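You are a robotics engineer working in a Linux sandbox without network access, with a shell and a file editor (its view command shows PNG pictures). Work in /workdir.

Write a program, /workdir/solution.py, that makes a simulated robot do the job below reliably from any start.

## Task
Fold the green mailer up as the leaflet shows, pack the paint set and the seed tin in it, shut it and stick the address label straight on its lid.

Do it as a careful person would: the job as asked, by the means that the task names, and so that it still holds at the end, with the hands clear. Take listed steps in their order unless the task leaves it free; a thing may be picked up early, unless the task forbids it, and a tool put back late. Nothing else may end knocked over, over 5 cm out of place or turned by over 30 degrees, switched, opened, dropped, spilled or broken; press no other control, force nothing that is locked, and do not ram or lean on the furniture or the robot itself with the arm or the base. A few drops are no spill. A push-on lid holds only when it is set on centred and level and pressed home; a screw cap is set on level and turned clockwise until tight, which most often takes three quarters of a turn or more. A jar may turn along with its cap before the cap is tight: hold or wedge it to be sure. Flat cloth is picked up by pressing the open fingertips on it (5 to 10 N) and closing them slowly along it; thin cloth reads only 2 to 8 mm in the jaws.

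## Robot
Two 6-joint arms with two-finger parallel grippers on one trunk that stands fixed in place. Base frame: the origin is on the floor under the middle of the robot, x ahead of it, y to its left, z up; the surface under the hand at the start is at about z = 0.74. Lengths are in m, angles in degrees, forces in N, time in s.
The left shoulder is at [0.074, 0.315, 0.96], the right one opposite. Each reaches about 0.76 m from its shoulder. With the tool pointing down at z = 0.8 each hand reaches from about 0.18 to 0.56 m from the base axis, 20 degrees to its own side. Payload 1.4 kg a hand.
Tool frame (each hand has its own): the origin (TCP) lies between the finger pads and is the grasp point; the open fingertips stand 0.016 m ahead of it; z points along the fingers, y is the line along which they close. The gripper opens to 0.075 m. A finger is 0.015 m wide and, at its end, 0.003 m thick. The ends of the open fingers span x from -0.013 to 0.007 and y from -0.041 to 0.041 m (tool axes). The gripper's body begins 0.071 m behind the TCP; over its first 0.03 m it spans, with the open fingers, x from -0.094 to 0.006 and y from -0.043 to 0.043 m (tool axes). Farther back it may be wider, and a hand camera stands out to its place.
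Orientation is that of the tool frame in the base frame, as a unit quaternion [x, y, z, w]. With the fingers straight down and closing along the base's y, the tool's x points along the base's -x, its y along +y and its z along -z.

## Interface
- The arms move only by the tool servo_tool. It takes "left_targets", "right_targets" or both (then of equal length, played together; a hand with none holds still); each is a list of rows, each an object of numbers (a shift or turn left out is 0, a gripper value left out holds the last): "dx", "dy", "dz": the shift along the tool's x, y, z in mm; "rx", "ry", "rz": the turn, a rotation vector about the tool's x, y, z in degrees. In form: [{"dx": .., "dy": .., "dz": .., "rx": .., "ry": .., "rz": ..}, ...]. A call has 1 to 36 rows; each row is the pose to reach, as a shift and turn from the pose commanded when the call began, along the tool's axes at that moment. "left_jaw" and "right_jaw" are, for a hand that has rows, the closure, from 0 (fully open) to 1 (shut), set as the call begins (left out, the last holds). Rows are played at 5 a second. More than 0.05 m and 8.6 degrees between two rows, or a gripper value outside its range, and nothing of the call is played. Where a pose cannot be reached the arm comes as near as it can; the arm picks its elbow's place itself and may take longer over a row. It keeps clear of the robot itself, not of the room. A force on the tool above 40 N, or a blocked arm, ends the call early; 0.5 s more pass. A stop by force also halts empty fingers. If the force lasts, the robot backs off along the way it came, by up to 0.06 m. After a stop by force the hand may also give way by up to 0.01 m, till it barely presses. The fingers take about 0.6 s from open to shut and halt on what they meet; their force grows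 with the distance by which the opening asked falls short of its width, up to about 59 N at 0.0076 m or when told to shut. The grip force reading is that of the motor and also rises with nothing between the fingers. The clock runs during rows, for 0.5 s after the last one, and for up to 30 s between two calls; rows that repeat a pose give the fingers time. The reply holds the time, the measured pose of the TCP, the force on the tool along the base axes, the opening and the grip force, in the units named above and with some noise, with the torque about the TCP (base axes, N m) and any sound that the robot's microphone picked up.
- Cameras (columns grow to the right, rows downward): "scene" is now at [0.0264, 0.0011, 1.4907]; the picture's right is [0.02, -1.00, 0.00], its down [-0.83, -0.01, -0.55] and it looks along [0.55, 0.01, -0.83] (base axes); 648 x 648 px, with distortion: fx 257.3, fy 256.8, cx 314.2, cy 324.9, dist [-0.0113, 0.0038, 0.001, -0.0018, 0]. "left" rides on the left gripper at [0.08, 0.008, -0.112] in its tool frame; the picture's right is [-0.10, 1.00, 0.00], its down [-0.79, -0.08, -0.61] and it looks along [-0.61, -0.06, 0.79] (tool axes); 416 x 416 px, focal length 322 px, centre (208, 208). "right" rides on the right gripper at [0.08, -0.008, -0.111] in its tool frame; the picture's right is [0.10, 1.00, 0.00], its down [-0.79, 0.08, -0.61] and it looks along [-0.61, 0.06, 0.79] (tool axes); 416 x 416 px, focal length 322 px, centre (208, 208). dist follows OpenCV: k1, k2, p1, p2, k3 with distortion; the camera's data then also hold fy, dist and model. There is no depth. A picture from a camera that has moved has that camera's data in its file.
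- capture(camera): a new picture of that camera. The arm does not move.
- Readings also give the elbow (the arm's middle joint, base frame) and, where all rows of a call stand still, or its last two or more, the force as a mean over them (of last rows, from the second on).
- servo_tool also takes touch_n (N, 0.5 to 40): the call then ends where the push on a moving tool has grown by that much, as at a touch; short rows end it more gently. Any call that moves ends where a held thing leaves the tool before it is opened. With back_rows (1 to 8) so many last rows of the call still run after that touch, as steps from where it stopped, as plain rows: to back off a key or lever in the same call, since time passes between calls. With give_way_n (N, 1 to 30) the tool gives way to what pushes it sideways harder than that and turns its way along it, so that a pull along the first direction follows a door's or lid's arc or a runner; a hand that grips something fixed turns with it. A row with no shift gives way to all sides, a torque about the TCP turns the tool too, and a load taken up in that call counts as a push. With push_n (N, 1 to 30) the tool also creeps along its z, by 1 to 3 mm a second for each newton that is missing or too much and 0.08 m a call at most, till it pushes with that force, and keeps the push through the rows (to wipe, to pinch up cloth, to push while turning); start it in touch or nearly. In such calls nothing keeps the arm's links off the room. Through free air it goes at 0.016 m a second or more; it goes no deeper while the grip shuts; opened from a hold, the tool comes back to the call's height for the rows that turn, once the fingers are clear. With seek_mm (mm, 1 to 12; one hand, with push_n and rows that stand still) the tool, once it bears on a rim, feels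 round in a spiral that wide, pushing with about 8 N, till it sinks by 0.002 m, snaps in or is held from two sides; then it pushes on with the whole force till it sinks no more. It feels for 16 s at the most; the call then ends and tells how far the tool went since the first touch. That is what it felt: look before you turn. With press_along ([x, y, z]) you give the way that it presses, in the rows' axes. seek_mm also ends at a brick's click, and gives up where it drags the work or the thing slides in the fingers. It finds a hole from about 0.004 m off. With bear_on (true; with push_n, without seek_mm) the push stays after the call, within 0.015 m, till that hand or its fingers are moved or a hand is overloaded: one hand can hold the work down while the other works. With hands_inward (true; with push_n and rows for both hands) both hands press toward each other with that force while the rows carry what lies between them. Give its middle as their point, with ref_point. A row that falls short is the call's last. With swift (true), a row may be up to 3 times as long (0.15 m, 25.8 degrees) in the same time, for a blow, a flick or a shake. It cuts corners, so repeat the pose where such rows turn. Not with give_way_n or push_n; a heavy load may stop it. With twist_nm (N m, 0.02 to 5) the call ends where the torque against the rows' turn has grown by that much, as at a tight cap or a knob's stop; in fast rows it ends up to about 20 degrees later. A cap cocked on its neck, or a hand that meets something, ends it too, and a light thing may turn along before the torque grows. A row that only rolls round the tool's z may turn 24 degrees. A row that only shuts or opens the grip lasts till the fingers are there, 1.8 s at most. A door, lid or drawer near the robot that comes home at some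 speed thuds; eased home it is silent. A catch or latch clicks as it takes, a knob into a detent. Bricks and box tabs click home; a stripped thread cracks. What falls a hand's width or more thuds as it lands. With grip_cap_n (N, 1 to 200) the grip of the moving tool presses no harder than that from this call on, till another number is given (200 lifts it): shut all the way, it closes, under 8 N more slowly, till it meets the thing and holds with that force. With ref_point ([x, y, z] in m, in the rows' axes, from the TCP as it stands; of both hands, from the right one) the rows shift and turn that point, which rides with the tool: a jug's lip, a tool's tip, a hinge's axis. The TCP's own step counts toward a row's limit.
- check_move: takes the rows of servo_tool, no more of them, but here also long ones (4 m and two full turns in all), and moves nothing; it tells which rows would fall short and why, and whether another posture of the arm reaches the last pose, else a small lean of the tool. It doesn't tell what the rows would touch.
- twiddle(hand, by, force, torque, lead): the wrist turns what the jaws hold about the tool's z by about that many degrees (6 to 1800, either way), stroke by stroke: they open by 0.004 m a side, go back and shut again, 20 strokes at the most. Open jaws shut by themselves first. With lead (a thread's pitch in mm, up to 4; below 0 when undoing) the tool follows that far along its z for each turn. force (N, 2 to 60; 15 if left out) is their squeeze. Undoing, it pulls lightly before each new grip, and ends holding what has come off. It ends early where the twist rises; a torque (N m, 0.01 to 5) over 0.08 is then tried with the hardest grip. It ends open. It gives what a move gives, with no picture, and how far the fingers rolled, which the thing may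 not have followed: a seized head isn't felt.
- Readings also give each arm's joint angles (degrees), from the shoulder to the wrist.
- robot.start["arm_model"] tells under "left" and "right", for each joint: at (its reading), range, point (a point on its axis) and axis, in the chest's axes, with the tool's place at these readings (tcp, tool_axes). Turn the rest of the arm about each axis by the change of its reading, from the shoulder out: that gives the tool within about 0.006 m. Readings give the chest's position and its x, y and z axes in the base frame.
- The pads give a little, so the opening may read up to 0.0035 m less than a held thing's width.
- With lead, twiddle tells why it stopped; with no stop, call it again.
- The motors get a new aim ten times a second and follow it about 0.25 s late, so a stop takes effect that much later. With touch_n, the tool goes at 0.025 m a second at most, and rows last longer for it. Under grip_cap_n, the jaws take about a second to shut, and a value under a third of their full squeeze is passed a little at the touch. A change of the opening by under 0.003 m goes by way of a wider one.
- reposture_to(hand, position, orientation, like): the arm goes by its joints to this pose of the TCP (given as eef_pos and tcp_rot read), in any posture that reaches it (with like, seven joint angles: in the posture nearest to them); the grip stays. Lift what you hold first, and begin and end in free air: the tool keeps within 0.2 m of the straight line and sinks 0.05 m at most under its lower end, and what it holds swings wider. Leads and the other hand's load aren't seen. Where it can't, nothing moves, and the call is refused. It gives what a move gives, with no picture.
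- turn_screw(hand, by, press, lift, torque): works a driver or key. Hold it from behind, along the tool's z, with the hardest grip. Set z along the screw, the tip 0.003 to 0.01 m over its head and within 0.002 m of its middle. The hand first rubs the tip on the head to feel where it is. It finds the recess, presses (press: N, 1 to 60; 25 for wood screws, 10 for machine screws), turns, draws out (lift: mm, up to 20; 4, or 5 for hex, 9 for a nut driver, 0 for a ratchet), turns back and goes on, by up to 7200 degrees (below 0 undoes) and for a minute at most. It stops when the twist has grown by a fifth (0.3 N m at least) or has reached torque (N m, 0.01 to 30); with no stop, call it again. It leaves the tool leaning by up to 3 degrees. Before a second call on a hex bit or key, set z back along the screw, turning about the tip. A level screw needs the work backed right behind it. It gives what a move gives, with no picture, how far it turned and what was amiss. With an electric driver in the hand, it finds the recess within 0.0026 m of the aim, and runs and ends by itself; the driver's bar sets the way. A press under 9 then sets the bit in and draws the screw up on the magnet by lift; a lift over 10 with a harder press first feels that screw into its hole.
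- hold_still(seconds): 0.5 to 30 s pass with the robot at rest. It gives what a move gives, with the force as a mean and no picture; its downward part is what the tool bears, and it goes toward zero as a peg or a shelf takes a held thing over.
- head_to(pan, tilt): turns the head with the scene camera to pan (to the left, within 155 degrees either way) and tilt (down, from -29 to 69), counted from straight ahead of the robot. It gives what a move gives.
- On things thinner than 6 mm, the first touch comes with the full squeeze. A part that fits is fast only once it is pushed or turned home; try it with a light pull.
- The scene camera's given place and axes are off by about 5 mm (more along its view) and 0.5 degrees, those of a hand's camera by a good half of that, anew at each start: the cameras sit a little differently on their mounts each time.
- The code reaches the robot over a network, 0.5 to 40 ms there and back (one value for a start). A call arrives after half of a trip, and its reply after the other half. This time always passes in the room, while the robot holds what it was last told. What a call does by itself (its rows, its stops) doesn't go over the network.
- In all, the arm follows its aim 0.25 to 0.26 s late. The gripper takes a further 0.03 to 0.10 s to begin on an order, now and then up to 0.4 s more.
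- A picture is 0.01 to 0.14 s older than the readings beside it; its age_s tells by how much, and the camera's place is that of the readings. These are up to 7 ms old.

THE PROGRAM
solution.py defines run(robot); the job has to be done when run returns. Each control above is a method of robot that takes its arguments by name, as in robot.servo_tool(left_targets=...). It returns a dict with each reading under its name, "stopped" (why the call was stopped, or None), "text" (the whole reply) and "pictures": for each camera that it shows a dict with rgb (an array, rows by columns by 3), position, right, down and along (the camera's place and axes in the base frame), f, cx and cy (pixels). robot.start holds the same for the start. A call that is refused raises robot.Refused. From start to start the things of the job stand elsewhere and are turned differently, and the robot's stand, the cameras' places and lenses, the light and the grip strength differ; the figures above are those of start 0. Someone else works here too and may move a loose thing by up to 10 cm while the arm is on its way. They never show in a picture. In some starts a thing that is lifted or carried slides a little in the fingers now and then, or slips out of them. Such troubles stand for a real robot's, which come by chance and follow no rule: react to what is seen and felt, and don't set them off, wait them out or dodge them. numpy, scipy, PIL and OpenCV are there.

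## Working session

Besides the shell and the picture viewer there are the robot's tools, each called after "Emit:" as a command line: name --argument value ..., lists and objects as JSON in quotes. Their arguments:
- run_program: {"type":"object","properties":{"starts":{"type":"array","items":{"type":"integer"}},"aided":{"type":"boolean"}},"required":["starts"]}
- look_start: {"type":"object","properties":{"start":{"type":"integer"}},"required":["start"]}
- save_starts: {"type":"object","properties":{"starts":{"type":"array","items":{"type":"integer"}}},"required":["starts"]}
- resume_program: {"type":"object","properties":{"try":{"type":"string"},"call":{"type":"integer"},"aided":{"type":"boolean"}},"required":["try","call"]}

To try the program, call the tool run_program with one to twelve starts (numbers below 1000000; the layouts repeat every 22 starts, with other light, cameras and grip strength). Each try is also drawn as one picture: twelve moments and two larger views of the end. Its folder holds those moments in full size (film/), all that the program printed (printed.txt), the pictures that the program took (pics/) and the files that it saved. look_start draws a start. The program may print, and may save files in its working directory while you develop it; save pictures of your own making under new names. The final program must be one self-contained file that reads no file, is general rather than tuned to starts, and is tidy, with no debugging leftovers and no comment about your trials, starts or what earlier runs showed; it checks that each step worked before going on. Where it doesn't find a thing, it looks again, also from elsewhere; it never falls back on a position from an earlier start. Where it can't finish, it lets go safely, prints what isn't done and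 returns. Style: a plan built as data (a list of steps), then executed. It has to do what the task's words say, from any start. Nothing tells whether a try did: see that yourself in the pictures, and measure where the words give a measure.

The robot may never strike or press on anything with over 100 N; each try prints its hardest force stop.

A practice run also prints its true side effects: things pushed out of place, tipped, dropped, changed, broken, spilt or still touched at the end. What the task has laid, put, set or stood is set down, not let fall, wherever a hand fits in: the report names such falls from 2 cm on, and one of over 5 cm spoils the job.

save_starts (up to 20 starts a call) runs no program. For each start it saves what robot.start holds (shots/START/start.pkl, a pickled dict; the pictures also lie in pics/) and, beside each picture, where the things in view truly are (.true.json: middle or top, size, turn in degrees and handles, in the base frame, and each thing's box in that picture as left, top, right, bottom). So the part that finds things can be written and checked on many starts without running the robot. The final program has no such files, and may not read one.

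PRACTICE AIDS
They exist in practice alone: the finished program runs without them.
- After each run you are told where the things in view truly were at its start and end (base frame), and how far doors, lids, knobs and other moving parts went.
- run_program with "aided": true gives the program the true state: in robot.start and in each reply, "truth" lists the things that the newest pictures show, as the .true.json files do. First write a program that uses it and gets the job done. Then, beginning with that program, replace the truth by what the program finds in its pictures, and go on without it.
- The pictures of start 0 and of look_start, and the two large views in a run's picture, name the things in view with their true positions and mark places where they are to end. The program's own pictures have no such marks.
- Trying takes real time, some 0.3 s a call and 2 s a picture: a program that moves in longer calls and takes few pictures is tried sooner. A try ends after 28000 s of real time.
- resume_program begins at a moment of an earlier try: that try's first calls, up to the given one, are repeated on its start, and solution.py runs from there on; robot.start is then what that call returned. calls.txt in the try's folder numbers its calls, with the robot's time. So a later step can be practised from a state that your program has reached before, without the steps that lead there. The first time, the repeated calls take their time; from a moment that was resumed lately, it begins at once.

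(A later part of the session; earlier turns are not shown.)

Emit:
run_program --starts '[0,1,2,3,4,5,6,7,8,9,10,11]' --aided true

```text
start 0: the program ran to its end; ended at 0 s after 0 calls; force stops 0; side effects: none; picture: runs/070_start0/film.png
truly, at the start (base frame, m): green mailer middle [0.427, 0.067, 0.741], turned -109.0 degrees; paint set middle [0.625, 0.467, 0.758], turned 64.0 degrees; green mailer inside top [0.431, 0.066, 0.743], turned -109.0 degrees; seed tin middle [0.706, 0.428, 0.758], turned 64.0 degrees; address label middle [0.431, -0.278, 0.815], turned -85.0 degrees; green mailer right front ear middle [0.308, -0.013, 0.741], turned to -0.0 degrees (shut 90.0, open 0.0); green mailer right wall top middle [0.375, -0.084, 0.741], turned to 0.0 degrees (shut 90.0, open 0.0); green mailer right outer wall middle [0.386, -0.051, 0.741], turned to -0.0 degrees (shut 90.0, open 0.0); green mailer right inner wall middle [0.364, -0.116, 0.741], turned to 0.0 degrees (shut 90.0, open 0.0); green mailer front wall middle [0.344, 0.096, 0.741], turned to 0.0 degrees (shut 90.0, open 0.0); green mailer right back ear middle [0.471, -0.07, 0.741], turned to 0.0 degrees (shut 90.0, open 0.0); green mailer back wall middle [0.51, 0.039, 0.741], turned to -0.0 degrees (shut 90.0, open 0.0); green mailer left front ear middle [0.382, 0.204, 0.741], turned to -0.0 degrees (shut 90.0, open 0.0); green mailer right lid wing middle [0.558, -0.089, 0.741], turned to 0.0 degrees (shut 90.0, open 0.0); green mailer left outer wall middle [0.468, 0.185, 0.741], turned to -0.0 degrees (shut 90.0, open 0.0); label feeder middle [0.475, -0.275, 0.777], turned -85.0 degrees
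truly, at the end (base frame, m): green mailer middle [0.427, 0.067, 0.741], turned -109.0 degrees; paint set middle [0.625, 0.467, 0.758], turned 64.0 degrees; green mailer inside top [0.431, 0.066, 0.743], turned -109.0 degrees; seed tin middle [0.706, 0.428, 0.758], turned 64.0 degrees; address label middle [0.431, -0.278, 0.815], turned -85.0 degrees; green mailer right front ear middle [0.308, -0.013, 0.741], turned to -0.0 degrees (shut 90.0, open 0.0); green mailer right wall top middle [0.375, -0.084, 0.741], turned to 0.0 degrees (shut 90.0, open 0.0); green mailer right outer wall middle [0.386, -0.051, 0.741], turned to -0.0 degrees (shut 90.0, open 0.0); green mailer right inner wall middle [0.364, -0.116, 0.741], turned to 0.0 degrees (shut 90.0, open 0.0); green mailer front wall middle [0.344, 0.096, 0.741], turned to 0.0 degrees (shut 90.0, open 0.0); green mailer right back ear middle [0.471, -0.07, 0.741], turned to 0.0 degrees (shut 90.0, open 0.0); green mailer back wall middle [0.51, 0.039, 0.741], turned to -0.0 degrees (shut 90.0, open 0.0); green mailer left front ear middle [0.382, 0.204, 0.741], turned to -0.0 degrees (shut 90.0, open 0.0); green mailer right lid wing middle [0.558, -0.089, 0.741], turned to 0.0 degrees (shut 90.0, open 0.0); green mailer left outer wall middle [0.468, 0.185, 0.741], turned to -0.0 degrees (shut 90.0, open 0.0); label feeder middle [0.475, -0.275, 0.777], turned -85.0 degrees
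truly, parts that move: green mailer right front ear turns from 90 (shut) to 0 (open) degrees: -0 at the start, -0 to -0 on the way, -0 at the end; green mailer right wall top turns from 90 (shut) to 0 (open) degrees: 0 at the start, 0 to 0 on the way, 0 at the end; green mailer right outer wall turns from 90 (shut) to 0 (open) degrees: -0 at the start, -0 to -0 on the way, -0 at the end; green mailer right inner wall turns from 90 (shut) to 0 (open) degrees: 0 at the start, 0 to 0 on the way, 0 at the end; green mailer front wall turns from 90 (shut) to 0 (open) degrees: 0 at the start, 0 to 0 on the way, 0 at the end; green mailer right back ear turns from 90 (shut) to 0 (open) degrees: 0 at the start, 0 to 0 on the way, 0 at the end; green mailer back wall turns from 90 (shut) to 0 (open) degrees: -0 at the start, -0 to -0 on the way, -0 at the end; green mailer left front ear turns from 90 (shut) to 0 (open) degrees: -0 at the start, -0 to -0 on the way, -0 at the end

start 1: the program ran to its end; ended at 0 s after 0 calls; force stops 0; side effects: none; picture: runs/070_start1/film.png
truly, at the start (base frame, m): green mailer middle [0.535, 0.043, 0.741], turned 44.0 degrees; paint set middle [0.404, 0.361, 0.758], turned 140.0 degrees; green mailer inside top [0.533, 0.046, 0.743], turned 44.0 degrees; seed tin middle [0.463, 0.43, 0.758], turned 140.0 degrees; address label middle [0.437, -0.235, 0.815], turned -120.0 degrees; green mailer tuck flap middle [0.358, 0.229, 0.741], turned to -0.0 degrees (shut 90.0, open 0.0); green mailer lid middle [0.415, 0.169, 0.741], turned to -0.0 degrees (shut 90.0, open 0.0); green mailer left lid wing middle [0.339, 0.097, 0.741], turned to 0.0 degrees (shut 90.0, open 0.0); green mailer right lid wing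 middle [0.491, 0.242, 0.741], turned to 0.0 degrees (shut 90.0, open 0.0); gift board middle [0.435, 0.398, 0.744], turned 140.0 degrees; label feeder middle [0.476, -0.258, 0.777], turned -120.0 degrees; green mailer back wall middle [0.475, 0.106, 0.741], turned to -0.0 degrees (shut 90.0, open 0.0); green mailer left back ear middle [0.392, 0.026, 0.741], turned to 0.0 degrees (shut 90.0, open 0.0); green mailer right back ear middle [0.559, 0.185, 0.741], turned to 0.0 degrees (shut 90.0, open 0.0); green mailer left outer wall middle [0.445, -0.044, 0.741], turned to -0.0 degrees (shut 90.0, open 0.0); green mailer left wall top middle [0.42, -0.068, 0.741], turned to 0.0 degrees (shut 90.0, open 0.0)
truly, at the end (base frame, m): green mailer middle [0.535, 0.043, 0.741], turned 44.0 degrees; paint set middle [0.404, 0.361, 0.758], turned 140.0 degrees; green mailer inside top [0.533, 0.046, 0.743], turned 44.0 degrees; seed tin middle [0.463, 0.43, 0.758], turned 140.0 degrees; address label middle [0.437, -0.235, 0.815], turned -120.0 degrees; green mailer tuck flap middle [0.358, 0.229, 0.741], turned to -0.0 degrees (shut 90.0, open 0.0); green mailer lid middle [0.415, 0.169, 0.741], turned to -0.0 degrees (shut 90.0, open 0.0); green mailer left lid wing middle [0.339, 0.097, 0.741], turned to 0.0 degrees (shut 90.0, open 0.0); green mailer right lid wing middle [0.491, 0.242, 0.741], turned to 0.0 degrees (shut 90.0, open 0.0); gift board middle [0.435, 0.398, 0.744], turned 140.0 degrees; label feeder middle [0.476, -0.258, 0.777], turned -120.0 degrees; green mailer back wall middle [0.475, 0.106, 0.741], turned to -0.0 degrees (shut 90.0, open 0.0); green mailer left back ear middle [0.392, 0.026, 0.741], turned to 0.0 degrees (shut 90.0, open 0.0);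 green mailer right back ear middle [0.559, 0.185, 0.741], turned to 0.0 degrees (shut 90.0, open 0.0); green mailer left outer wall middle [0.445, -0.044, 0.741], turned to -0.0 degrees (shut 90.0, open 0.0); green mailer left wall top middle [0.42, -0.068, 0.741], turned to 0.0 degrees (shut 90.0, open 0.0)
truly, parts that move: green mailer tuck flap turns from 90 (shut) to 0 (open) degrees: -0 at the start, -0 to -0 on the way, -0 at the end; green mailer lid turns from 90 (shut) to 0 (open) degrees: -0 at the start, -0 to -0 on the way, -0 at the end; green mailer left lid wing turns from 90 (shut) to 0 (open) degrees: 0 at the start, 0 to 0 on the way, 0 at the end; green mailer right lid wing turns from 90 (shut) to 0 (open) degrees: 0 at the start, 0 to 0 on the way, 0 at the end; green mailer back wall turns from 90 (shut) to 0 (open) degrees: -0 at the start, -0 to -0 on the way, -0 at the end; green mailer left back ear turns from 90 (shut) to 0 (open) degrees: 0 at the start, 0 to 0 on the way, 0 at the end; green mailer right back ear turns from 90 (shut) to 0 (open) degrees: 0 at the start, 0 to 0 on the way, 0 at the end; green mailer left outer wall turns from 90 (shut) to 0 (open) degrees: -0 at the start, -0 to -0 on the way, -0 at the end

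start 2: the program ran to its end; ended at 0 s after 0 calls; force stops 0; side effects: none; picture: runs/070_start2/film.png
truly, at the start (base frame, m): green mailer middle [0.434, 0.142, 0.741], turned 148.0 degrees; paint set middle [0.6, 0.433, 0.758], turned 150.0 degrees; green mailer inside top [0.432, 0.138, 0.743], turned 148.0 degrees; seed tin middle [0.646, 0.511, 0.758], turned 150.0 degrees; address label middle [0.481, -0.246, 0.815], turned -82.0 degrees; green mailer tuck flap middle [0.297, -0.076, 0.741], turned to -0.0 degrees (shut 90.0, open 0.0); green mailer lid middle [0.341, -0.006, 0.741], turned to -0.0 degrees (shut 90.0, open 0.0); green mailer right front ear middle [0.383, 0.276, 0.741], turned to -0.0 degrees (shut 90.0, open 0.0); green mailer right lid wing middle [0.252, 0.05, 0.741], turned to 0.0 degrees (shut 90.0, open 0.0); green mailer right inner wall middle [0.269, 0.245, 0.741], turned to -0.0 degrees (shut 90.0, open 0.0); green mailer right wall top middle [0.298, 0.227, 0.741], turned to -0.0 degrees (shut 90.0, open 0.0); green mailer right outer wall middle [0.328, 0.208, 0.741], turned to -0.0 degrees (shut 90.0, open 0.0); green mailer back wall middle [0.387, 0.067, 0.741], turned to -0.0 degrees (shut 90.0, open 0.0); green mailer left lid wing middle [0.43, -0.062, 0.741], turned to 0.0 degrees (shut 90.0, open 0.0); green mailer right back ear middle [0.29, 0.129, 0.741], turned to -0.0 degrees (shut 90.0, open 0.0); green mailer front wall middle [0.48, 0.216, 0.741], turned to 0.0 degrees (shut 90.0, open 0.0)
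truly, at the end (base frame, m): green mailer middle [0.434, 0.142, 0.741], turned 148.0 degrees; paint set middle [0.6, 0.433, 0.758], turned 150.0 degrees; green mailer inside top [0.432, 0.138, 0.743], turned 148.0 degrees; seed tin middle [0.646, 0.511, 0.758], turned 150.0 degrees; address label middle [0.481, -0.246, 0.815], turned -82.0 degrees; green mailer tuck flap middle [0.297, -0.076, 0.741], turned to -0.0 degrees (shut 90.0, open 0.0); green mailer lid middle [0.341, -0.006, 0.741], turned to -0.0 degrees (shut 90.0, open 0.0); green mailer right front ear middle [0.383, 0.276, 0.741], turned to -0.0 degrees (shut 90.0, open 0.0); green mailer right lid wing middle [0.252, 0.05, 0.741], turned to 0.0 degrees (shut 90.0, open 0.0); green mailer right inner wall middle [0.269, 0.245, 0.741], turned to -0.0 degrees (shut 90.0, open 0.0); green mailer right wall top middle [0.298, 0.227, 0.741], turned to -0.0 degrees (shut 90.0, open 0.0); green mailer right outer wall middle [0.328, 0.208, 0.741], turned to -0.0 degrees (shut 90.0, open 0.0); green mailer back wall middle [0.387, 0.067, 0.741], turned to -0.0 degrees (shut 90.0, open 0.0); green mailer left lid wing middle [0.43, -0.062, 0.741], turned to 0.0 degrees (shut 90.0, open 0.0); green mailer right back ear middle [0.29, 0.129, 0.741], turned to -0.0 degrees (shut 90.0, open 0.0); green mailer front wall middle [0.48, 0.216, 0.741], turned to 0.0 degrees (shut 90.0, open 0.0)
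truly, parts that move: green mailer tuck flap turns from 90 (shut) to 0 (open) degrees: -0 at the start, -0 to -0 on the way, -0 at the end; green mailer lid turns from 90 (shut) to 0 (open) degrees: -0 at the start, -0 to -0 on the way, -0 at the end; green mailer right front ear turns from 90 (shut) to 0 (open) degrees: -0 at the start, -0 to -0 on the way, -0 at the end; green mailer right lid wing turns from 90 (shut) to 0 (open) degrees: 0 at the start, 0 to 0 on the way, 0 at the end; green mailer right inner wall turns from 90 (shut) to 0 (open) degrees: -0 at the start, -0 to -0 on the way, -0 at the end; green mailer right wall top turns from 90 (shut) to 0 (open) degrees: -0 at the start, -0 to -0 on the way, -0 at the end; green mailer right outer wall turns from 90 (shut) to 0 (open) degrees: -0 at the start, -0 to -0 on the way, -0 at the end; green mailer back wall turns from 90 (shut) to 0 (open) degrees: -0 at the start, -0 to -0 on the way, -0 at the end

start 3: the program ran to its end; ended at 0 s after 0 calls; force stops 0; side effects: none; picture: runs/070_start3/film.png
truly, at the start (base frame, m): green mailer middle [0.366, 0.048, 0.741], turned -79.0 degrees; paint set middle [0.551, 0.301, 0.758], turned 162.0 degrees; green mailer inside top [0.37, 0.048, 0.743], turned -79.0 degrees; seed tin middle [0.579, 0.386, 0.758], turned 162.0 degrees; address label middle [0.45, -0.347, 0.815], turned -81.0 degrees; green mailer right front ear middle [0.304, -0.082, 0.741], turned to -0.0 degrees (shut 90.0, open 0.0); green mailer right outer wall middle [0.391, -0.075, 0.741], turned to -0.0 degrees (shut 90.0, open 0.0); green mailer right wall top middle [0.398, -0.109, 0.741], turned to 0.0 degrees (shut 90.0, open 0.0); green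 mailer right inner wall middle [0.404, -0.143, 0.741], turned to 0.0 degrees (shut 90.0, open 0.0); green mailer front wall middle [0.28, 0.03, 0.741], turned to 0.0 degrees (shut 90.0, open 0.0); green mailer right back ear middle [0.474, -0.048, 0.741], turned to 0.0 degrees (shut 90.0, open 0.0); green mailer back wall middle [0.452, 0.065, 0.741], turned to -0.0 degrees (shut 90.0, open 0.0); green mailer left front ear middle [0.258, 0.143, 0.741], turned to -0.0 degrees (shut 90.0, open 0.0); green mailer right lid wing middle [0.558, -0.021, 0.741], turned to 0.0 degrees (shut 90.0, open 0.0); green mailer left outer wall middle [0.341, 0.17, 0.741], turned to -0.0 degrees (shut 90.0, open 0.0); label feeder middle [0.494, -0.34, 0.777], turned -81.0 degrees
truly, at the end (base frame, m): green mailer middle [0.366, 0.048, 0.741], turned -79.0 degrees; paint set middle [0.551, 0.301, 0.758], turned 162.0 degrees; green mailer inside top [0.37, 0.048, 0.743], turned -79.0 degrees; seed tin middle [0.579, 0.386, 0.758], turned 162.0 degrees; address label middle [0.45, -0.347, 0.815], turned -81.0 degrees; green mailer right front ear middle [0.304, -0.082, 0.741], turned to -0.0 degrees (shut 90.0, open 0.0); green mailer right outer wall middle [0.391, -0.075, 0.741], turned to -0.0 degrees (shut 90.0, open 0.0); green mailer right wall top middle [0.398, -0.109, 0.741], turned to 0.0 degrees (shut 90.0, open 0.0); green mailer right inner wall middle [0.404, -0.143, 0.741], turned to 0.0 degrees (shut 90.0, open 0.0); green mailer front wall middle [0.28, 0.03, 0.741], turned to 0.0 degrees (shut 90.0, open 0.0); green mailer right back ear middle [0.474, -0.048, 0.741], turned to 0.0 degrees (shut 90.0, open 0.0); green mailer back wall middle [0.452, 0.065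, 0.741], turned to -0.0 degrees (shut 90.0, open 0.0); green mailer left front ear middle [0.258, 0.143, 0.741], turned to -0.0 degrees (shut 90.0, open 0.0); green mailer right lid wing middle [0.558, -0.021, 0.741], turned to 0.0 degrees (shut 90.0, open 0.0); green mailer left outer wall middle [0.341, 0.17, 0.741], turned to -0.0 degrees (shut 90.0, open 0.0); label feeder middle [0.494, -0.34, 0.777], turned -81.0 degrees
truly, parts that move: green mailer right front ear turns from 90 (shut) to 0 (open) degrees: -0 at the start, -0 to -0 on the way, -0 at the end; green mailer right outer wall turns from 90 (shut) to 0 (open) degrees: -0 at the start, -0 to -0 on the way, -0 at the end; green mailer right wall top turns from 90 (shut) to 0 (open) degrees: 0 at the start, 0 to 0 on the way, 0 at the end; green mailer right inner wall turns from 90 (shut) to 0 (open) degrees: 0 at the start, 0 to 0 on the way, 0 at the end; green mailer front wall turns from 90 (shut) to 0 (open) degrees: 0 at the start, 0 to 0 on the way, 0 at the end; green mailer right back ear turns from 90 (shut) to 0 (open) degrees: 0 at the start, 0 to 0 on the way, 0 at the end; green mailer back wall turns from 90 (shut) to 0 (open) degrees: -0 at the start, -0 to -0 on the way, -0 at the end; green mailer left front ear turns from 90 (shut) to 0 (open) degrees: -0 at the start, -0 to -0 on the way, -0 at the end

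start 4: the program ran to its end; ended at 0 s after 0 calls; force stops 0; side effects: none; picture: runs/070_start4/film.png
truly, at the start (base frame, m): green mailer middle [0.466, 0.093, 0.741], turned 154.0 degrees; paint set middle [0.386, 0.536, 0.758], turned -17.0 degrees; green mailer inside top [0.465, 0.089, 0.743], turned 154.0 degrees; seed tin middle [0.359, 0.45, 0.758], turned -17.0 degrees; address label middle [0.391, -0.255, 0.815], turned -100.0 degrees; green mailer right lid wing middle [0.295, -0.018, 0.741], turned to 0.0 degrees (shut 90.0, open 0.0); green mailer right back ear middle [0.325, 0.065, 0.741], turned to 0.0 degrees (shut 90.0, open 0.0); green mailer right front ear middle [0.401, 0.221, 0.741], turned to -0.0 degrees (shut 90.0, open 0.0); green mailer right inner wall middle [0.292, 0.178, 0.741], turned to 0.0 degrees (shut 90.0, open 0.0); green mailer lid middle [0.39, -0.064, 0.741], turned to -0.0 degrees (shut 90.0, open 0.0); green mailer right wall top middle [0.323, 0.163, 0.741], turned to 0.0 degrees (shut 90.0, open 0.0); green mailer right outer wall middle [0.354, 0.148, 0.741], turned to -0.0 degrees (shut 90.0, open 0.0); green mailer tuck flap middle [0.354, -0.138, 0.741], turned to -0.0 degrees (shut 90.0, open 0.0); green mailer back wall middle [0.428, 0.014, 0.741], turned to -0.0 degrees (shut 90.0, open 0.0); gift board middle [0.372, 0.49, 0.744], turned -17.0 degrees; green mailer front wall middle [0.505, 0.172, 0.741], turned to 0.0 degrees (shut 90.0, open 0.0)
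truly, at the end (base frame, m): green mailer middle [0.466, 0.093, 0.741], turned 154.0 degrees; paint set middle [0.386, 0.536, 0.758], turned -17.0 degrees; green mailer inside top [0.465, 0.089, 0.743], turned 154.0 degrees; seed tin middle [0.359, 0.45, 0.758], turned -17.0 degrees; address label middle [0.391, -0.255, 0.815], turned -100.0 degrees; green mailer right lid wing middle [0.295, -0.018, 0.741], turned to 0.0 degrees (shut 90.0, open 0.0); green mailer right back ear middle [0.325, 0.065, 0.741], turned to 0.0 degrees (shut 90.0, open 0.0); green mailer right front ear middle [0.401, 0.221, 0.741], turned to -0.0 degrees (shut 90.0, open 0.0); green mailer right inner wall middle [0.292, 0.178, 0.741], turned to 0.0 degrees (shut 90.0, open 0.0); green mailer lid middle [0.39, -0.064, 0.741], turned to -0.0 degrees (shut 90.0, open 0.0); green mailer right wall top middle [0.323, 0.163, 0.741], turned to 0.0 degrees (shut 90.0, open 0.0); green mailer right outer wall middle [0.354, 0.148, 0.741], turned to -0.0 degrees (shut 90.0, open 0.0); green mailer tuck flap middle [0.354, -0.138, 0.741], turned to -0.0 degrees (shut 90.0, open 0.0); green mailer back wall middle [0.428, 0.014, 0.741], turned to -0.0 degrees (shut 90.0, open 0.0); gift board middle [0.372, 0.49, 0.744], turned -17.0 degrees; green mailer front wall middle [0.505, 0.172, 0.741], turned to 0.0 degrees (shut 90.0, open 0.0)
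truly, parts that move: green mailer right lid wing turns from 90 (shut) to 0 (open) degrees: 0 at the start, 0 to 0 on the way, 0 at the end; green mailer right back ear turns from 90 (shut) to 0 (open) degrees: 0 at the start, 0 to 0 on the way, 0 at the end; green mailer right front ear turns from 90 (shut) to 0 (open) degrees: -0 at the start, -0 to -0 on the way, -0 at the end; green mailer right inner wall turns from 90 (shut) to 0 (open) degrees: 0 at the start, 0 to 0 on the way, 0 at the end; green mailer lid turns from 90 (shut) to 0 (open) degrees: -0 at the start, -0 to -0 on the way, -0 at the end; green mailer right wall top turns from 90 (shut) to 0 (open) degrees: 0 at the start, 0 to 0 on the way, 0 at the end; green mailer right outer wall turns from 90 (shut) to 0 (open) degrees: -0 at the start, -0 to -0 on the way, -0 at the end; green mailer tuck flap turns from 90 (shut) to 0 (open) degrees: -0 at the start, -0 to -0 on the way, -0 at the end

start 5: the program ran to its end; ended at 0 s after 0 calls; force stops 0; side effects: none; picture: runs/070_start5/film.png
truly, at the start (base frame, m): green mailer middle [0.527, 0.019, 0.741], turned 76.0 degrees; paint set middle [0.393, 0.315, 0.758], turned 173.0 degrees; green mailer inside top [0.523, 0.02, 0.743], turned 76.0 degrees; seed tin middle [0.404, 0.405, 0.758], turned 173.0 degrees; address label middle [0.418, -0.26, 0.815], turned -98.0 degrees; green mailer right lid wing middle [0.384, 0.164, 0.741], turned to 0.0 degrees (shut 90.0, open 0.0); gift board middle [0.399, 0.363, 0.744], turned 173.0 degrees; green mailer tuck flap middle [0.278, 0.083, 0.741], turned to -0.0 degrees (shut 90.0, open 0.0); green mailer right back ear middle [0.472, 0.152, 0.741], turned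 to 0.0 degrees (shut 90.0, open 0.0); green mailer lid middle [0.358, 0.062, 0.741], turned to -0.0 degrees (shut 90.0, open 0.0); label feeder middle [0.463, -0.266, 0.777], turned -98.0 degrees; green mailer back wall middle [0.442, 0.041, 0.741], turned to -0.0 degrees (shut 90.0, open 0.0); green mailer right wall top middle [0.567, 0.174, 0.741], turned to 0.0 degrees (shut 90.0, open 0.0); green mailer right inner wall middle [0.575, 0.207, 0.741], turned to 0.0 degrees (shut 90.0, open 0.0); green mailer right outer wall middle [0.558, 0.14, 0.741], turned to -0.0 degrees (shut 90.0, open 0.0); green mailer left lid wing middle [0.332, -0.04, 0.741], turned to 0.0 degrees (shut 90.0, open 0.0)
truly, at the end (base frame, m): green mailer middle [0.527, 0.019, 0.741], turned 76.0 degrees; paint set middle [0.393, 0.315, 0.758], turned 173.0 degrees; green mailer inside top [0.523, 0.02, 0.743], turned 76.0 degrees; seed tin middle [0.404, 0.405, 0.758], turned 173.0 degrees; address label middle [0.418, -0.26, 0.815], turned -98.0 degrees; green mailer right lid wing middle [0.384, 0.164, 0.741], turned to 0.0 degrees (shut 90.0, open 0.0); gift board middle [0.399, 0.363, 0.744], turned 173.0 degrees; green mailer tuck flap middle [0.278, 0.083, 0.741], turned to -0.0 degrees (shut 90.0, open 0.0); green mailer right back ear middle [0.472, 0.152, 0.741], turned to 0.0 degrees (shut 90.0, open 0.0); green mailer lid middle [0.358, 0.062, 0.741], turned to -0.0 degrees (shut 90.0, open 0.0); label feeder middle [0.463, -0.266, 0.777], turned -98.0 degrees; green mailer back wall middle [0.442, 0.041, 0.741], turned to -0.0 degrees (shut 90.0, open 0.0); green mailer right wall top middle [0.567, 0.174, 0.741], turned to 0.0 degrees (shut 90.0, open 0.0); green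 mailer right inner wall middle [0.575, 0.207, 0.741], turned to 0.0 degrees (shut 90.0, open 0.0); green mailer right outer wall middle [0.558, 0.14, 0.741], turned to -0.0 degrees (shut 90.0, open 0.0); green mailer left lid wing middle [0.332, -0.04, 0.741], turned to 0.0 degrees (shut 90.0, open 0.0)
truly, parts that move: green mailer right lid wing turns from 90 (shut) to 0 (open) degrees: 0 at the start, 0 to 0 on the way, 0 at the end; green mailer tuck flap turns from 90 (shut) to 0 (open) degrees: -0 at the start, -0 to -0 on the way, -0 at the end; green mailer right back ear turns from 90 (shut) to 0 (open) degrees: 0 at the start, 0 to 0 on the way, 0 at the end; green mailer lid turns from 90 (shut) to 0 (open) degrees: -0 at the start, -0 to -0 on the way, -0 at the end; green mailer back wall turns from 90 (shut) to 0 (open) degrees: -0 at the start, -0 to -0 on the way, -0 at the end; green mailer right wall top turns from 90 (shut) to 0 (open) degrees: 0 at the start, 0 to 0 on the way, 0 at the end; green mailer right inner wall turns from 90 (shut) to 0 (open) degrees: 0 at the start, 0 to 0 on the way, 0 at the end; green mailer right outer wall turns from 90 (shut) to 0 (open) degrees: -0 at the start, -0 to -0 on the way, -0 at the end

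start 6: the program ran to its end; ended at 0 s after 0 calls; force stops 0; side effects: none; picture: runs/070_start6/film.png
truly, at the start (base frame, m): green mailer middle [0.408, 0.0, 0.741], turned -53.0 degrees; paint set middle [0.578, 0.368, 0.758], turned 86.0 degrees; green mailer inside top [0.411, 0.002, 0.743], turned -53.0 degrees; seed tin middle [0.668, 0.362, 0.758], turned 86.0 degrees; address label middle [0.456, -0.348, 0.815], turned -99.0 degrees; green mailer front wall middle [0.338, -0.053, 0.741], turned to 0.0 degrees (shut 90.0, open 0.0); green mailer right front ear middle [0.408, -0.144, 0.741], turned to -0.0 degrees (shut 90.0, open 0.0); green mailer left front ear middle [0.269, 0.04, 0.741], turned to -0.0 degrees (shut 90.0, open 0.0); green mailer right outer wall middle [0.483, -0.1, 0.741], turned to -0.0 degrees (shut 90.0, open 0.0); green mailer left inner wall middle [0.291, 0.155, 0.741], turned to 0.0 degrees (shut 90.0, open 0.0); green mailer left wall top middle [0.311, 0.128, 0.741], turned to 0.0 degrees (shut 90.0, open 0.0); green mailer left outer wall middle [0.332, 0.1, 0.741], turned to -0.0 degrees (shut 90.0, open 0.0); green mailer right wall top middle [0.504, -0.128, 0.741], turned to 0.0 degrees (shut 90.0, open 0.0); green mailer left back ear middle [0.407, 0.144, 0.741], turned to 0.0 degrees (shut 90.0, open 0.0); green mailer right inner wall middle [0.524, -0.155, 0.741], turned to 0.0 degrees (shut 90.0, open 0.0); green mailer back wall middle [0.478, 0.053, 0.741], turned to -0.0 degrees (shut 90.0, open 0.0)
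truly, at the end (base frame, m): green mailer middle [0.408, 0.0, 0.741], turned -53.0 degrees; paint set middle [0.578, 0.368, 0.758], turned 86.0 degrees; green mailer inside top [0.411, 0.002, 0.743], turned -53.0 degrees; seed tin middle [0.668, 0.362, 0.758], turned 86.0 degrees; address label middle [0.456, -0.348, 0.815], turned -99.0 degrees; green mailer front wall middle [0.338, -0.053, 0.741], turned to 0.0 degrees (shut 90.0, open 0.0); green mailer right front ear middle [0.408, -0.144, 0.741], turned to -0.0 degrees (shut 90.0, open 0.0); green mailer left front ear middle [0.269, 0.04, 0.741], turned to -0.0 degrees (shut 90.0, open 0.0); green mailer right outer wall middle [0.483, -0.1, 0.741], turned to -0.0 degrees (shut 90.0, open 0.0); green mailer left inner wall middle [0.291, 0.155, 0.741], turned to 0.0 degrees (shut 90.0, open 0.0); green mailer left wall top middle [0.311, 0.128, 0.741], turned to 0.0 degrees (shut 90.0, open 0.0); green mailer left outer wall middle [0.332, 0.1, 0.741], turned to -0.0 degrees (shut 90.0, open 0.0); green mailer right wall top middle [0.504, -0.128, 0.741], turned to 0.0 degrees (shut 90.0, open 0.0); green mailer left back ear middle [0.407, 0.144, 0.741], turned to 0.0 degrees (shut 90.0, open 0.0); green mailer right inner wall middle [0.524, -0.155, 0.741], turned to 0.0 degrees (shut 90.0, open 0.0); green mailer back wall middle [0.478, 0.053, 0.741], turned to -0.0 degrees (shut 90.0, open 0.0)
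truly, parts that move: green mailer front wall turns from 90 (shut) to 0 (open) degrees: 0 at the start, 0 to 0 on the way, 0 at the end; green mailer right front ear turns from 90 (shut) to 0 (open) degrees: -0 at the start, -0 to -0 on the way, -0 at the end; green mailer left front ear turns from 90 (shut) to 0 (open) degrees: -0 at the start, -0 to -0 on the way, -0 at the end; green mailer right outer wall turns from 90 (shut) to 0 (open) degrees: -0 at the start, -0 to -0 on the way, -0 at the end; green mailer left inner wall turns from 90 (shut) to 0 (open) degrees: 0 at the start, 0 to 0 on the way, 0 at the end; green mailer left wall top turns from 90 (shut) to 0 (open) degrees: 0 at the start, 0 to 0 on the way, 0 at the end; green mailer left outer wall turns from 90 (shut) to 0 (open) degrees: -0 at the start, -0 to -0 on the way, -0 at the end; green mailer right wall top turns from 90 (shut) to 0 (open) degrees: 0 at the start, 0 to 0 on the way, 0 at the end

start 7: the program ran to its end; ended at 0 s after 0 calls; force stops 0; side effects: none; picture: runs/070_start7/film.png
truly, at the start (base frame, m): green mailer middle [0.519, 0.123, 0.741], turned 151.0 degrees; green mailer inside top [0.518, 0.119, 0.743], turned 151.0 degrees; seed tin middle [0.704, 0.423, 0.758], turned 70.0 degrees; green mailer right lid wing middle [0.342, 0.021, 0.741], turned to 0.0 degrees (shut 90.0, open 0.0); green mailer right inner wall middle [0.35, 0.217, 0.741], turned to 0.0 degrees (shut 90.0, open 0.0); green mailer right back ear middle [0.377, 0.103, 0.741], turned to 0.0 degrees (shut 90.0, open 0.0); green mailer right wall top middle [0.38, 0.2, 0.741], turned to 0.0 degrees (shut 90.0, open 0.0); green mailer tuck flap middle [0.394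, -0.102, 0.741], turned to -0.0 degrees (shut 90.0, open 0.0); green mailer lid middle [0.435, -0.03, 0.741], turned to -0.0 degrees (shut 90.0, open 0.0); green mailer right outer wall middle [0.41, 0.184, 0.741], turned to -0.0 degrees (shut 90.0, open 0.0); green mailer right front ear middle [0.461, 0.254, 0.741], turned to -0.0 degrees (shut 90.0, open 0.0); green mailer back wall middle [0.477, 0.046, 0.741], turned to -0.0 degrees (shut 90.0, open 0.0); green mailer left lid wing middle [0.526, -0.081, 0.741], turned to 0.0 degrees (shut 90.0, open 0.0); green mailer front wall middle [0.562, 0.199, 0.741], turned to 0.0 degrees (shut 90.0, open 0.0); green mailer left back ear middle [0.578, -0.009, 0.741], turned to 0.0 degrees (shut 90.0, open 0.0); label feeder middle [0.521, -0.273, 0.777], turned -108.0 degrees
truly, at the end (base frame, m): green mailer middle [0.519, 0.123, 0.741], turned 151.0 degrees; green mailer inside top [0.518, 0.119, 0.743], turned 151.0 degrees; seed tin middle [0.704, 0.423, 0.758], turned 70.0 degrees; green mailer right lid wing middle [0.342, 0.021, 0.741], turned to 0.0 degrees (shut 90.0, open 0.0); green mailer right inner wall middle [0.35, 0.217, 0.741], turned to 0.0 degrees (shut 90.0, open 0.0); green mailer right back ear middle [0.377, 0.103, 0.741], turned to 0.0 degrees (shut 90.0, open 0.0); green mailer right wall top middle [0.38, 0.2, 0.741], turned to 0.0 degrees (shut 90.0, open 0.0); green mailer tuck flap middle [0.394, -0.102, 0.741], turned to -0.0 degrees (shut 90.0, open 0.0); green mailer lid middle [0.435, -0.03, 0.741], turned to -0.0 degrees (shut 90.0, open 0.0); green mailer right outer wall middle [0.41, 0.184, 0.741], turned to -0.0 degrees (shut 90.0, open 0.0); green mailer right front ear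 middle [0.461, 0.254, 0.741], turned to -0.0 degrees (shut 90.0, open 0.0); green mailer back wall middle [0.477, 0.046, 0.741], turned to -0.0 degrees (shut 90.0, open 0.0); green mailer left lid wing middle [0.526, -0.081, 0.741], turned to 0.0 degrees (shut 90.0, open 0.0); green mailer front wall middle [0.562, 0.199, 0.741], turned to 0.0 degrees (shut 90.0, open 0.0); green mailer left back ear middle [0.578, -0.009, 0.741], turned to 0.0 degrees (shut 90.0, open 0.0); label feeder middle [0.521, -0.273, 0.777], turned -108.0 degrees
truly, parts that move: green mailer right lid wing turns from 90 (shut) to 0 (open) degrees: 0 at the start, 0 to 0 on the way, 0 at the end; green mailer right inner wall turns from 90 (shut) to 0 (open) degrees: 0 at the start, 0 to 0 on the way, 0 at the end; green mailer right back ear turns from 90 (shut) to 0 (open) degrees: 0 at the start, 0 to 0 on the way, 0 at the end; green mailer right wall top turns from 90 (shut) to 0 (open) degrees: 0 at the start, 0 to 0 on the way, 0 at the end; green mailer tuck flap turns from 90 (shut) to 0 (open) degrees: -0 at the start, -0 to -0 on the way, -0 at the end; green mailer lid turns from 90 (shut) to 0 (open) degrees: -0 at the start, -0 to -0 on the way, -0 at the end; green mailer right outer wall turns from 90 (shut) to 0 (open) degrees: -0 at the start, -0 to -0 on the way, -0 at the end; green mailer right front ear turns from 90 (shut) to 0 (open) degrees: -0 at the start, -0 to -0 on the way, -0 at the end

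start 8: the program ran to its end; ended at 0 s after 0 calls; force stops 0; side effects: none; picture: runs/070_start8/film.png
truly, at the start (base frame, m): green mailer middle [0.446, 0.103, 0.741], turned -83.0 degrees; paint set middle [0.489, 0.442, 0.758], turned 47.0 degrees; green mailer inside top [0.45, 0.104, 0.743], turned -83.0 degrees; seed tin middle [0.555, 0.381, 0.758], turned 47.0 degrees; address label middle [0.46, -0.293, 0.815], turned -103.0 degrees; green mailer right front ear middle [0.373, -0.021, 0.741], turned to -0.0 degrees (shut 90.0, open 0.0); green mailer front wall middle [0.359, 0.093, 0.741], turned to 0.0 degrees (shut 90.0, open 0.0); green mailer right outer wall middle [0.461, -0.021, 0.741], turned to -0.0 degrees (shut 90.0, open 0.0); green mailer right wall top middle [0.465, -0.055, 0.741], turned to 0.0 degrees (shut 90.0, open 0.0); green mailer right inner wall middle [0.469, -0.089, 0.741], turned to 0.0 degrees (shut 90.0, open 0.0); green mailer left front ear middle [0.346, 0.207, 0.741], turned to -0.0 degrees (shut 90.0, open 0.0); green mailer right back ear middle [0.545, -0.001, 0.741], turned to 0.0 degrees (shut 90.0, open 0.0); green mailer left outer wall middle [0.431, 0.227, 0.741], turned to -0.0 degrees (shut 90.0, open 0.0); green mailer back wall middle [0.533, 0.114, 0.741], turned to -0.0 degrees (shut 90.0, open 0.0); gift board middle [0.524, 0.409, 0.744], turned 47.0 degrees; green mailer left wall top middle [0.427, 0.262, 0.741], turned to 0.0 degrees (shut 90.0, open 0.0)
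truly, at the end (base frame, m): green mailer middle [0.446, 0.103, 0.741], turned -83.0 degrees; paint set middle [0.489, 0.442, 0.758], turned 47.0 degrees; green mailer inside top [0.45, 0.104, 0.743], turned -83.0 degrees; seed tin middle [0.555, 0.381, 0.758], turned 47.0 degrees; address label middle [0.46, -0.293, 0.815], turned -103.0 degrees; green mailer right front ear middle [0.373, -0.021, 0.741], turned to -0.0 degrees (shut 90.0, open 0.0); green mailer front wall middle [0.359, 0.093, 0.741], turned to 0.0 degrees (shut 90.0, open 0.0); green mailer right outer wall middle [0.461, -0.021, 0.741], turned to -0.0 degrees (shut 90.0, open 0.0); green mailer right wall top middle [0.465, -0.055, 0.741], turned to 0.0 degrees (shut 90.0, open 0.0); green mailer right inner wall middle [0.469, -0.089, 0.741], turned to 0.0 degrees (shut 90.0, open 0.0); green mailer left front ear middle [0.346, 0.207, 0.741], turned to -0.0 degrees (shut 90.0, open 0.0); green mailer right back ear middle [0.545, -0.001, 0.741], turned to 0.0 degrees (shut 90.0, open 0.0); green mailer left outer wall middle [0.431, 0.227, 0.741], turned to -0.0 degrees (shut 90.0, open 0.0); green mailer back wall middle [0.533, 0.114, 0.741], turned to -0.0 degrees (shut 90.0, open 0.0); gift board middle [0.524, 0.409, 0.744], turned 47.0 degrees; green mailer left wall top middle [0.427, 0.262, 0.741], turned to 0.0 degrees (shut 90.0, open 0.0)
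truly, parts that move: green mailer right front ear turns from 90 (shut) to 0 (open) degrees: -0 at the start, -0 to -0 on the way, -0 at the end; green mailer front wall turns from 90 (shut) to 0 (open) degrees: 0 at the start, 0 to 0 on the way, 0 at the end; green mailer right outer wall turns from 90 (shut) to 0 (open) degrees: -0 at the start, -0 to -0 on the way, -0 at the end; green mailer right wall top turns from 90 (shut) to 0 (open) degrees: 0 at the start, 0 to 0 on the way, 0 at the end; green mailer right inner wall turns from 90 (shut) to 0 (open) degrees: 0 at the start, 0 to 0 on the way, 0 at the end; green mailer left front ear turns from 90 (shut) to 0 (open) degrees: -0 at the start, -0 to -0 on the way, -0 at the end; green mailer right back ear turns from 90 (shut) to 0 (open) degrees: 0 at the start, 0 to 0 on the way, 0 at the end; green mailer left outer wall turns from 90 (shut) to 0 (open) degrees: -0 at the start, -0 to -0 on the way, -0 at the end

start 9: the program ran to its end; ended at 0 s after 0 calls; force stops 0; side effects: none; picture: runs/070_start9/film.png
truly, at the start (base frame, m): green mailer middle [0.351, 0.207, 0.741], turned -86.0 degrees; paint set middle [0.584, 0.571, 0.758], turned -41.0 degrees; green mailer inside top [0.355, 0.207, 0.743], turned -86.0 degrees; seed tin middle [0.525, 0.503, 0.758], turned -41.0 degrees; address label middle [0.438, -0.205, 0.815], turned -89.0 degrees; green mailer right front ear middle [0.272, 0.086, 0.741], turned to -0.0 degrees (shut 90.0, open 0.0); green mailer right wall top middle [0.361, 0.047, 0.741], turned to 0.0 degrees (shut 90.0, open 0.0); green mailer right outer wall middle [0.359, 0.082, 0.741], turned to -0.0 degrees (shut 90.0, open 0.0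); green mailer right inner wall middle [0.364, 0.013, 0.741], turned to 0.0 degrees (shut 90.0, open 0.0); green mailer front wall middle [0.263, 0.201, 0.741], turned to 0.0 degrees (shut 90.0, open 0.0); green mailer right back ear middle [0.445, 0.098, 0.741], turned to 0.0 degrees (shut 90.0, open 0.0); green mailer back wall middle [0.439, 0.213, 0.741], turned to -0.0 degrees (shut 90.0, open 0.0); green mailer left inner wall middle [0.337, 0.4, 0.741], turned to 0.0 degrees (shut 90.0, open 0.0); green mailer left front ear middle [0.256, 0.316, 0.741], turned to -0.0 degrees (shut 90.0, open 0.0); green mailer right lid wing middle [0.532, 0.114, 0.741], turned to 0.0 degrees (shut 90.0, open 0.0); green mailer left wall top middle [0.34, 0.366, 0.741], turned to 0.0 degrees (shut 90.0, open 0.0)
truly, at the end (base frame, m): green mailer middle [0.351, 0.207, 0.741], turned -86.0 degrees; paint set middle [0.584, 0.571, 0.758], turned -41.0 degrees; green mailer inside top [0.355, 0.207, 0.743], turned -86.0 degrees; seed tin middle [0.525, 0.503, 0.758], turned -41.0 degrees; address label middle [0.438, -0.205, 0.815], turned -89.0 degrees; green mailer right front ear middle [0.272, 0.086, 0.741], turned to -0.0 degrees (shut 90.0, open 0.0); green mailer right wall top middle [0.361, 0.047, 0.741], turned to 0.0 degrees (shut 90.0, open 0.0); green mailer right outer wall middle [0.359, 0.082, 0.741], turned to -0.0 degrees (shut 90.0, open 0.0); green mailer right inner wall middle [0.364, 0.013, 0.741], turned to 0.0 degrees (shut 90.0, open 0.0); green mailer front wall middle [0.263, 0.201, 0.741], turned to 0.0 degrees (shut 90.0, open 0.0); green mailer right back ear middle [0.445, 0.098, 0.741], turned to 0.0 degrees (shut 90.0, open 0.0); green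 mailer back wall middle [0.439, 0.213, 0.741], turned to -0.0 degrees (shut 90.0, open 0.0); green mailer left inner wall middle [0.337, 0.4, 0.741], turned to 0.0 degrees (shut 90.0, open 0.0); green mailer left front ear middle [0.256, 0.316, 0.741], turned to -0.0 degrees (shut 90.0, open 0.0); green mailer right lid wing middle [0.532, 0.114, 0.741], turned to 0.0 degrees (shut 90.0, open 0.0); green mailer left wall top middle [0.34, 0.366, 0.741], turned to 0.0 degrees (shut 90.0, open 0.0)
truly, parts that move: green mailer right front ear turns from 90 (shut) to 0 (open) degrees: -0 at the start, -0 to -0 on the way, -0 at the end; green mailer right wall top turns from 90 (shut) to 0 (open) degrees: 0 at the start, 0 to 0 on the way, 0 at the end; green mailer right outer wall turns from 90 (shut) to 0 (open) degrees: -0 at the start, -0 to -0 on the way, -0 at the end; green mailer right inner wall turns from 90 (shut) to 0 (open) degrees: 0 at the start, 0 to 0 on the way, 0 at the end; green mailer front wall turns from 90 (shut) to 0 (open) degrees: 0 at the start, 0 to 0 on the way, 0 at the end; green mailer right back ear turns from 90 (shut) to 0 (open) degrees: 0 at the start, 0 to 0 on the way, 0 at the end; green mailer back wall turns from 90 (shut) to 0 (open) degrees: -0 at the start, -0 to -0 on the way, -0 at the end; green mailer left inner wall turns from 90 (shut) to 0 (open) degrees: 0 at the start, 0 to 0 on the way, 0 at the end

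start 10: the program ran to its end; ended at 0 s after 0 calls; force stops 0; side effects: none; picture: runs/070_start10/film.png
truly, at the start (base frame, m): green mailer middle [0.39, -0.076, 0.741], turned -81.0 degrees; paint set middle [0.596, 0.186, 0.758], turned -95.0 degrees; green mailer inside top [0.394, -0.076, 0.743], turned -81.0 degrees; seed tin middle [0.507, 0.194, 0.758], turned -95.0 degrees; address label middle [0.379, -0.408, 0.815], turned -80.0 degrees; green mailer right front ear middle [0.322, -0.203, 0.741], turned to -0.0 degrees (shut 90.0, open 0.0); green mailer right outer wall middle [0.409, -0.2, 0.741], turned to -0.0 degrees (shut 90.0, open 0.0); green mailer right wall top middle [0.415, -0.234, 0.741], turned to 0.0 degrees (shut 90.0, open 0.0); green mailer right inner wall middle [0.42, -0.268, 0.741], turned to 0.0 degrees (shut 90.0, open 0.0); green mailer front wall middle [0.304, -0.09, 0.741], turned to 0.0 degrees (shut 90.0, open 0.0); green mailer right back ear middle [0.493, -0.177, 0.741], turned to 0.0 degrees (shut 90.0, open 0.0); label feeder middle [0.424, -0.4, 0.777], turned -80.0 degrees; green mailer back wall middle [0.477, -0.063, 0.741], turned to -0.0 degrees (shut 90.0, open 0.0); green mailer left front ear middle [0.287, 0.024, 0.741], turned to -0.0 degrees (shut 90.0, open 0.0); green mailer right lid wing middle [0.579, -0.154, 0.741], turned to 0.0 degrees (shut 90.0, open 0.0); green mailer left outer wall middle [0.371, 0.047, 0.741], turned to -0.0 degrees (shut 90.0, open 0.0)
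truly, at the end (base frame, m): green mailer middle [0.39, -0.076, 0.741], turned -81.0 degrees; paint set middle [0.596, 0.186, 0.758], turned -95.0 degrees; green mailer inside top [0.394, -0.076, 0.743], turned -81.0 degrees; seed tin middle [0.507, 0.194, 0.758], turned -95.0 degrees; address label middle [0.379, -0.408, 0.815], turned -80.0 degrees; green mailer right front ear middle [0.322, -0.203, 0.741], turned to -0.0 degrees (shut 90.0, open 0.0); green mailer right outer wall middle [0.409, -0.2, 0.741], turned to -0.0 degrees (shut 90.0, open 0.0); green mailer right wall top middle [0.415, -0.234, 0.741], turned to 0.0 degrees (shut 90.0, open 0.0); green mailer right inner wall middle [0.42, -0.268, 0.741], turned to 0.0 degrees (shut 90.0, open 0.0); green mailer front wall middle [0.304, -0.09, 0.741], turned to 0.0 degrees (shut 90.0, open 0.0); green mailer right back ear middle [0.493, -0.177, 0.741], turned to 0.0 degrees (shut 90.0, open 0.0); label feeder middle [0.424, -0.4, 0.777], turned -80.0 degrees; green mailer back wall middle [0.477, -0.063, 0.741], turned to -0.0 degrees (shut 90.0, open 0.0); green mailer left front ear middle [0.287, 0.024, 0.741], turned to -0.0 degrees (shut 90.0, open 0.0); green mailer right lid wing middle [0.579, -0.154, 0.741], turned to 0.0 degrees (shut 90.0, open 0.0); green mailer left outer wall middle [0.371, 0.047, 0.741], turned to -0.0 degrees (shut 90.0, open 0.0)
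truly, parts that move: green mailer right front ear turns from 90 (shut) to 0 (open) degrees: -0 at the start, -0 to -0 on the way, -0 at the end; green mailer right outer wall turns from 90 (shut) to 0 (open) degrees: -0 at the start, -0 to -0 on the way, -0 at the end; green mailer right wall top turns from 90 (shut) to 0 (open) degrees: 0 at the start, 0 to 0 on the way, 0 at the end; green mailer right inner wall turns from 90 (shut) to 0 (open) degrees: 0 at the start, 0 to 0 on the way, 0 at the end; green mailer front wall turns from 90 (shut) to 0 (open) degrees: 0 at the start, 0 to 0 on the way, 0 at the end; green mailer right back ear turns from 90 (shut) to 0 (open) degrees: 0 at the start, 0 to 0 on the way, 0 at the end; green mailer back wall turns from 90 (shut) to 0 (open) degrees: -0 at the start, -0 to -0 on the way, -0 at the end; green mailer left front ear turns from 90 (shut) to 0 (open) degrees: -0 at the start, -0 to -0 on the way, -0 at the end

start 11: the program ran to its end; ended at 0 s after 0 calls; force stops 0; side effects: none; picture: runs/070_start11/film.png
truly, at the start (base frame, m): green mailer middle [0.482, 0.034, 0.741], turned -64.0 degrees; paint set middle [0.725, 0.391, 0.758], turned -86.0 degrees; green mailer inside top [0.486, 0.036, 0.743], turned -64.0 degrees; seed tin middle [0.636, 0.385, 0.758], turned -86.0 degrees; green mailer front wall middle [0.403, -0.004, 0.741], turned to 0.0 degrees (shut 90.0, open 0.0); green mailer left front ear middle [0.355, 0.1, 0.741], turned to -0.0 degrees (shut 90.0, open 0.0); green mailer right front ear middle [0.454, -0.107, 0.741], turned to -0.0 degrees (shut 90.0, open 0.0); green mailer left outer wall middle [0.429, 0.147, 0.741], turned to -0.0 degrees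 (shut 90.0, open 0.0); green mailer right outer wall middle [0.536, -0.079, 0.741], turned to -0.0 degrees (shut 90.0, open 0.0); green mailer left wall top middle [0.413, 0.178, 0.741], turned to 0.0 degrees (shut 90.0, open 0.0); green mailer right wall top middle [0.551, -0.11, 0.741], turned to 0.0 degrees (shut 90.0, open 0.0); green mailer left inner wall middle [0.399, 0.209, 0.741], turned to 0.0 degrees (shut 90.0, open 0.0); green mailer right inner wall middle [0.566, -0.141, 0.741], turned to 0.0 degrees (shut 90.0, open 0.0); green mailer back wall middle [0.562, 0.072, 0.741], turned to -0.0 degrees (shut 90.0, open 0.0); green mailer left back ear middle [0.511, 0.175, 0.741], turned to 0.0 degrees (shut 90.0, open 0.0); green mailer right back ear middle [0.61, -0.032, 0.741], turned to 0.0 degrees (shut 90.0, open 0.0)
truly, at the end (base frame, m): green mailer middle [0.482, 0.034, 0.741], turned -64.0 degrees; paint set middle [0.725, 0.391, 0.758], turned -86.0 degrees; green mailer inside top [0.486, 0.036, 0.743], turned -64.0 degrees; seed tin middle [0.636, 0.385, 0.758], turned -86.0 degrees; green mailer front wall middle [0.403, -0.004, 0.741], turned to 0.0 degrees (shut 90.0, open 0.0); green mailer left front ear middle [0.355, 0.1, 0.741], turned to -0.0 degrees (shut 90.0, open 0.0); green mailer right front ear middle [0.454, -0.107, 0.741], turned to -0.0 degrees (shut 90.0, open 0.0); green mailer left outer wall middle [0.429, 0.147, 0.741], turned to -0.0 degrees (shut 90.0, open 0.0); green mailer right outer wall middle [0.536, -0.079, 0.741], turned to -0.0 degrees (shut 90.0, open 0.0); green mailer left wall top middle [0.413, 0.178, 0.741], turned to 0.0 degrees (shut 90.0, open 0.0); green mailer right wall top middle [0.551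, -0.11, 0.741], turned to 0.0 degrees (shut 90.0, open 0.0); green mailer left inner wall middle [0.399, 0.209, 0.741], turned to 0.0 degrees (shut 90.0, open 0.0); green mailer right inner wall middle [0.566, -0.141, 0.741], turned to 0.0 degrees (shut 90.0, open 0.0); green mailer back wall middle [0.562, 0.072, 0.741], turned to -0.0 degrees (shut 90.0, open 0.0); green mailer left back ear middle [0.511, 0.175, 0.741], turned to 0.0 degrees (shut 90.0, open 0.0); green mailer right back ear middle [0.61, -0.032, 0.741], turned to 0.0 degrees (shut 90.0, open 0.0)
truly, parts that move: green mailer front wall turns from 90 (shut) to 0 (open) degrees: 0 at the start, 0 to 0 on the way, 0 at the end; green mailer left front ear turns from 90 (shut) to 0 (open) degrees: -0 at the start, -0 to -0 on the way, -0 at the end; green mailer right front ear turns from 90 (shut) to 0 (open) degrees: -0 at the start, -0 to -0 on the way, -0 at the end; green mailer left outer wall turns from 90 (shut) to 0 (open) degrees: -0 at the start, -0 to -0 on the way, -0 at the end; green mailer right outer wall turns from 90 (shut) to 0 (open) degrees: -0 at the start, -0 to -0 on the way, -0 at the end; green mailer left wall top turns from 90 (shut) to 0 (open) degrees: 0 at the start, 0 to 0 on the way, 0 at the end; green mailer right wall top turns from 90 (shut) to 0 (open) degrees: 0 at the start, 0 to 0 on the way, 0 at the end; green mailer left inner wall turns from 90 (shut) to 0 (open) degrees: 0 at the start, 0 to 0 on the way, 0 at the end
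```

```bash
cd /workdir && cat runs/070_start0/out.txt; cat dev/fake.py | head -40
```

```text
== 0s #0 survey 
[('main', 2263), ('work', 2228), ('ensure', 2045), ('attempt_', 2216), ('attempt', 2033), ('act', 2015), ('perform', 32), ('survey', 971), ('look_round', 957), ('park', 950), ('travel', 905), ('idle', 747), ('room', 787)] AttributeError("'NoneType' object has no attribute 'distance'")
"""Dry run of solution.py on a robot that follows perfectly."""
import sys,os,pickle,numpy as np,time
sys.path.insert(0,'/workdir');os.chdir('/workdir/tmp')
import solution as S
class Fake:
    class Refused(Exception): pass
    def __init__(s):
        s.start=pickle.load(open('/workdir/shots/16/start.pkl','rb'));s.t=0;s.start.pop('truth',None)
        st=S.rich(S.MARK[1]);s.P=st['command'];s.w={h:st['opening'][h]/1000 for h in S.HANDS};s.start.update(s.rep())
    def rep(s):
        o=dict(t=s.t,text='',stopped=None)
        for h in S.HANDS: o.update({h+'_eef_pos':s.P[h][:3,3],h+'_tcp_rot':S.Rotation.from_matrix(s.P[h][:3,:3]).as_quat(),h+'_grip_width':s.w[h],h+'_joint angles':[0]*7})
        return o
    def check_move(s,**k): return dict(text='')
    def hold_still(s,seconds): s.t+=seconds;return s.rep()
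    def reposture_to(s,**k): return s.rep()
    def head_to(s,**k): return s.rep()
    def capture(s,camera): return dict(text='',pictures=s.start['pictures'])
    def servo_tool(s,**k):
        for h in S.HANDS:
            if h+'_targets' in k:
                r=list(k[h+'_targets'][-1].values());s.P[h]=s.P[h]@S.rigid(np.array(r[:3])/1000,r[3:]);n=len(k[h+'_targets'])
            if h+'_jaw' in k: s.w[h]=0.075*(1-k[h+'_jaw'])
        s.t+=n*0.2+0.5;return s.rep()
t=time.time();S.run(Fake());print(open('out.txt').read(),'cpu',round(time.time()-t))
```

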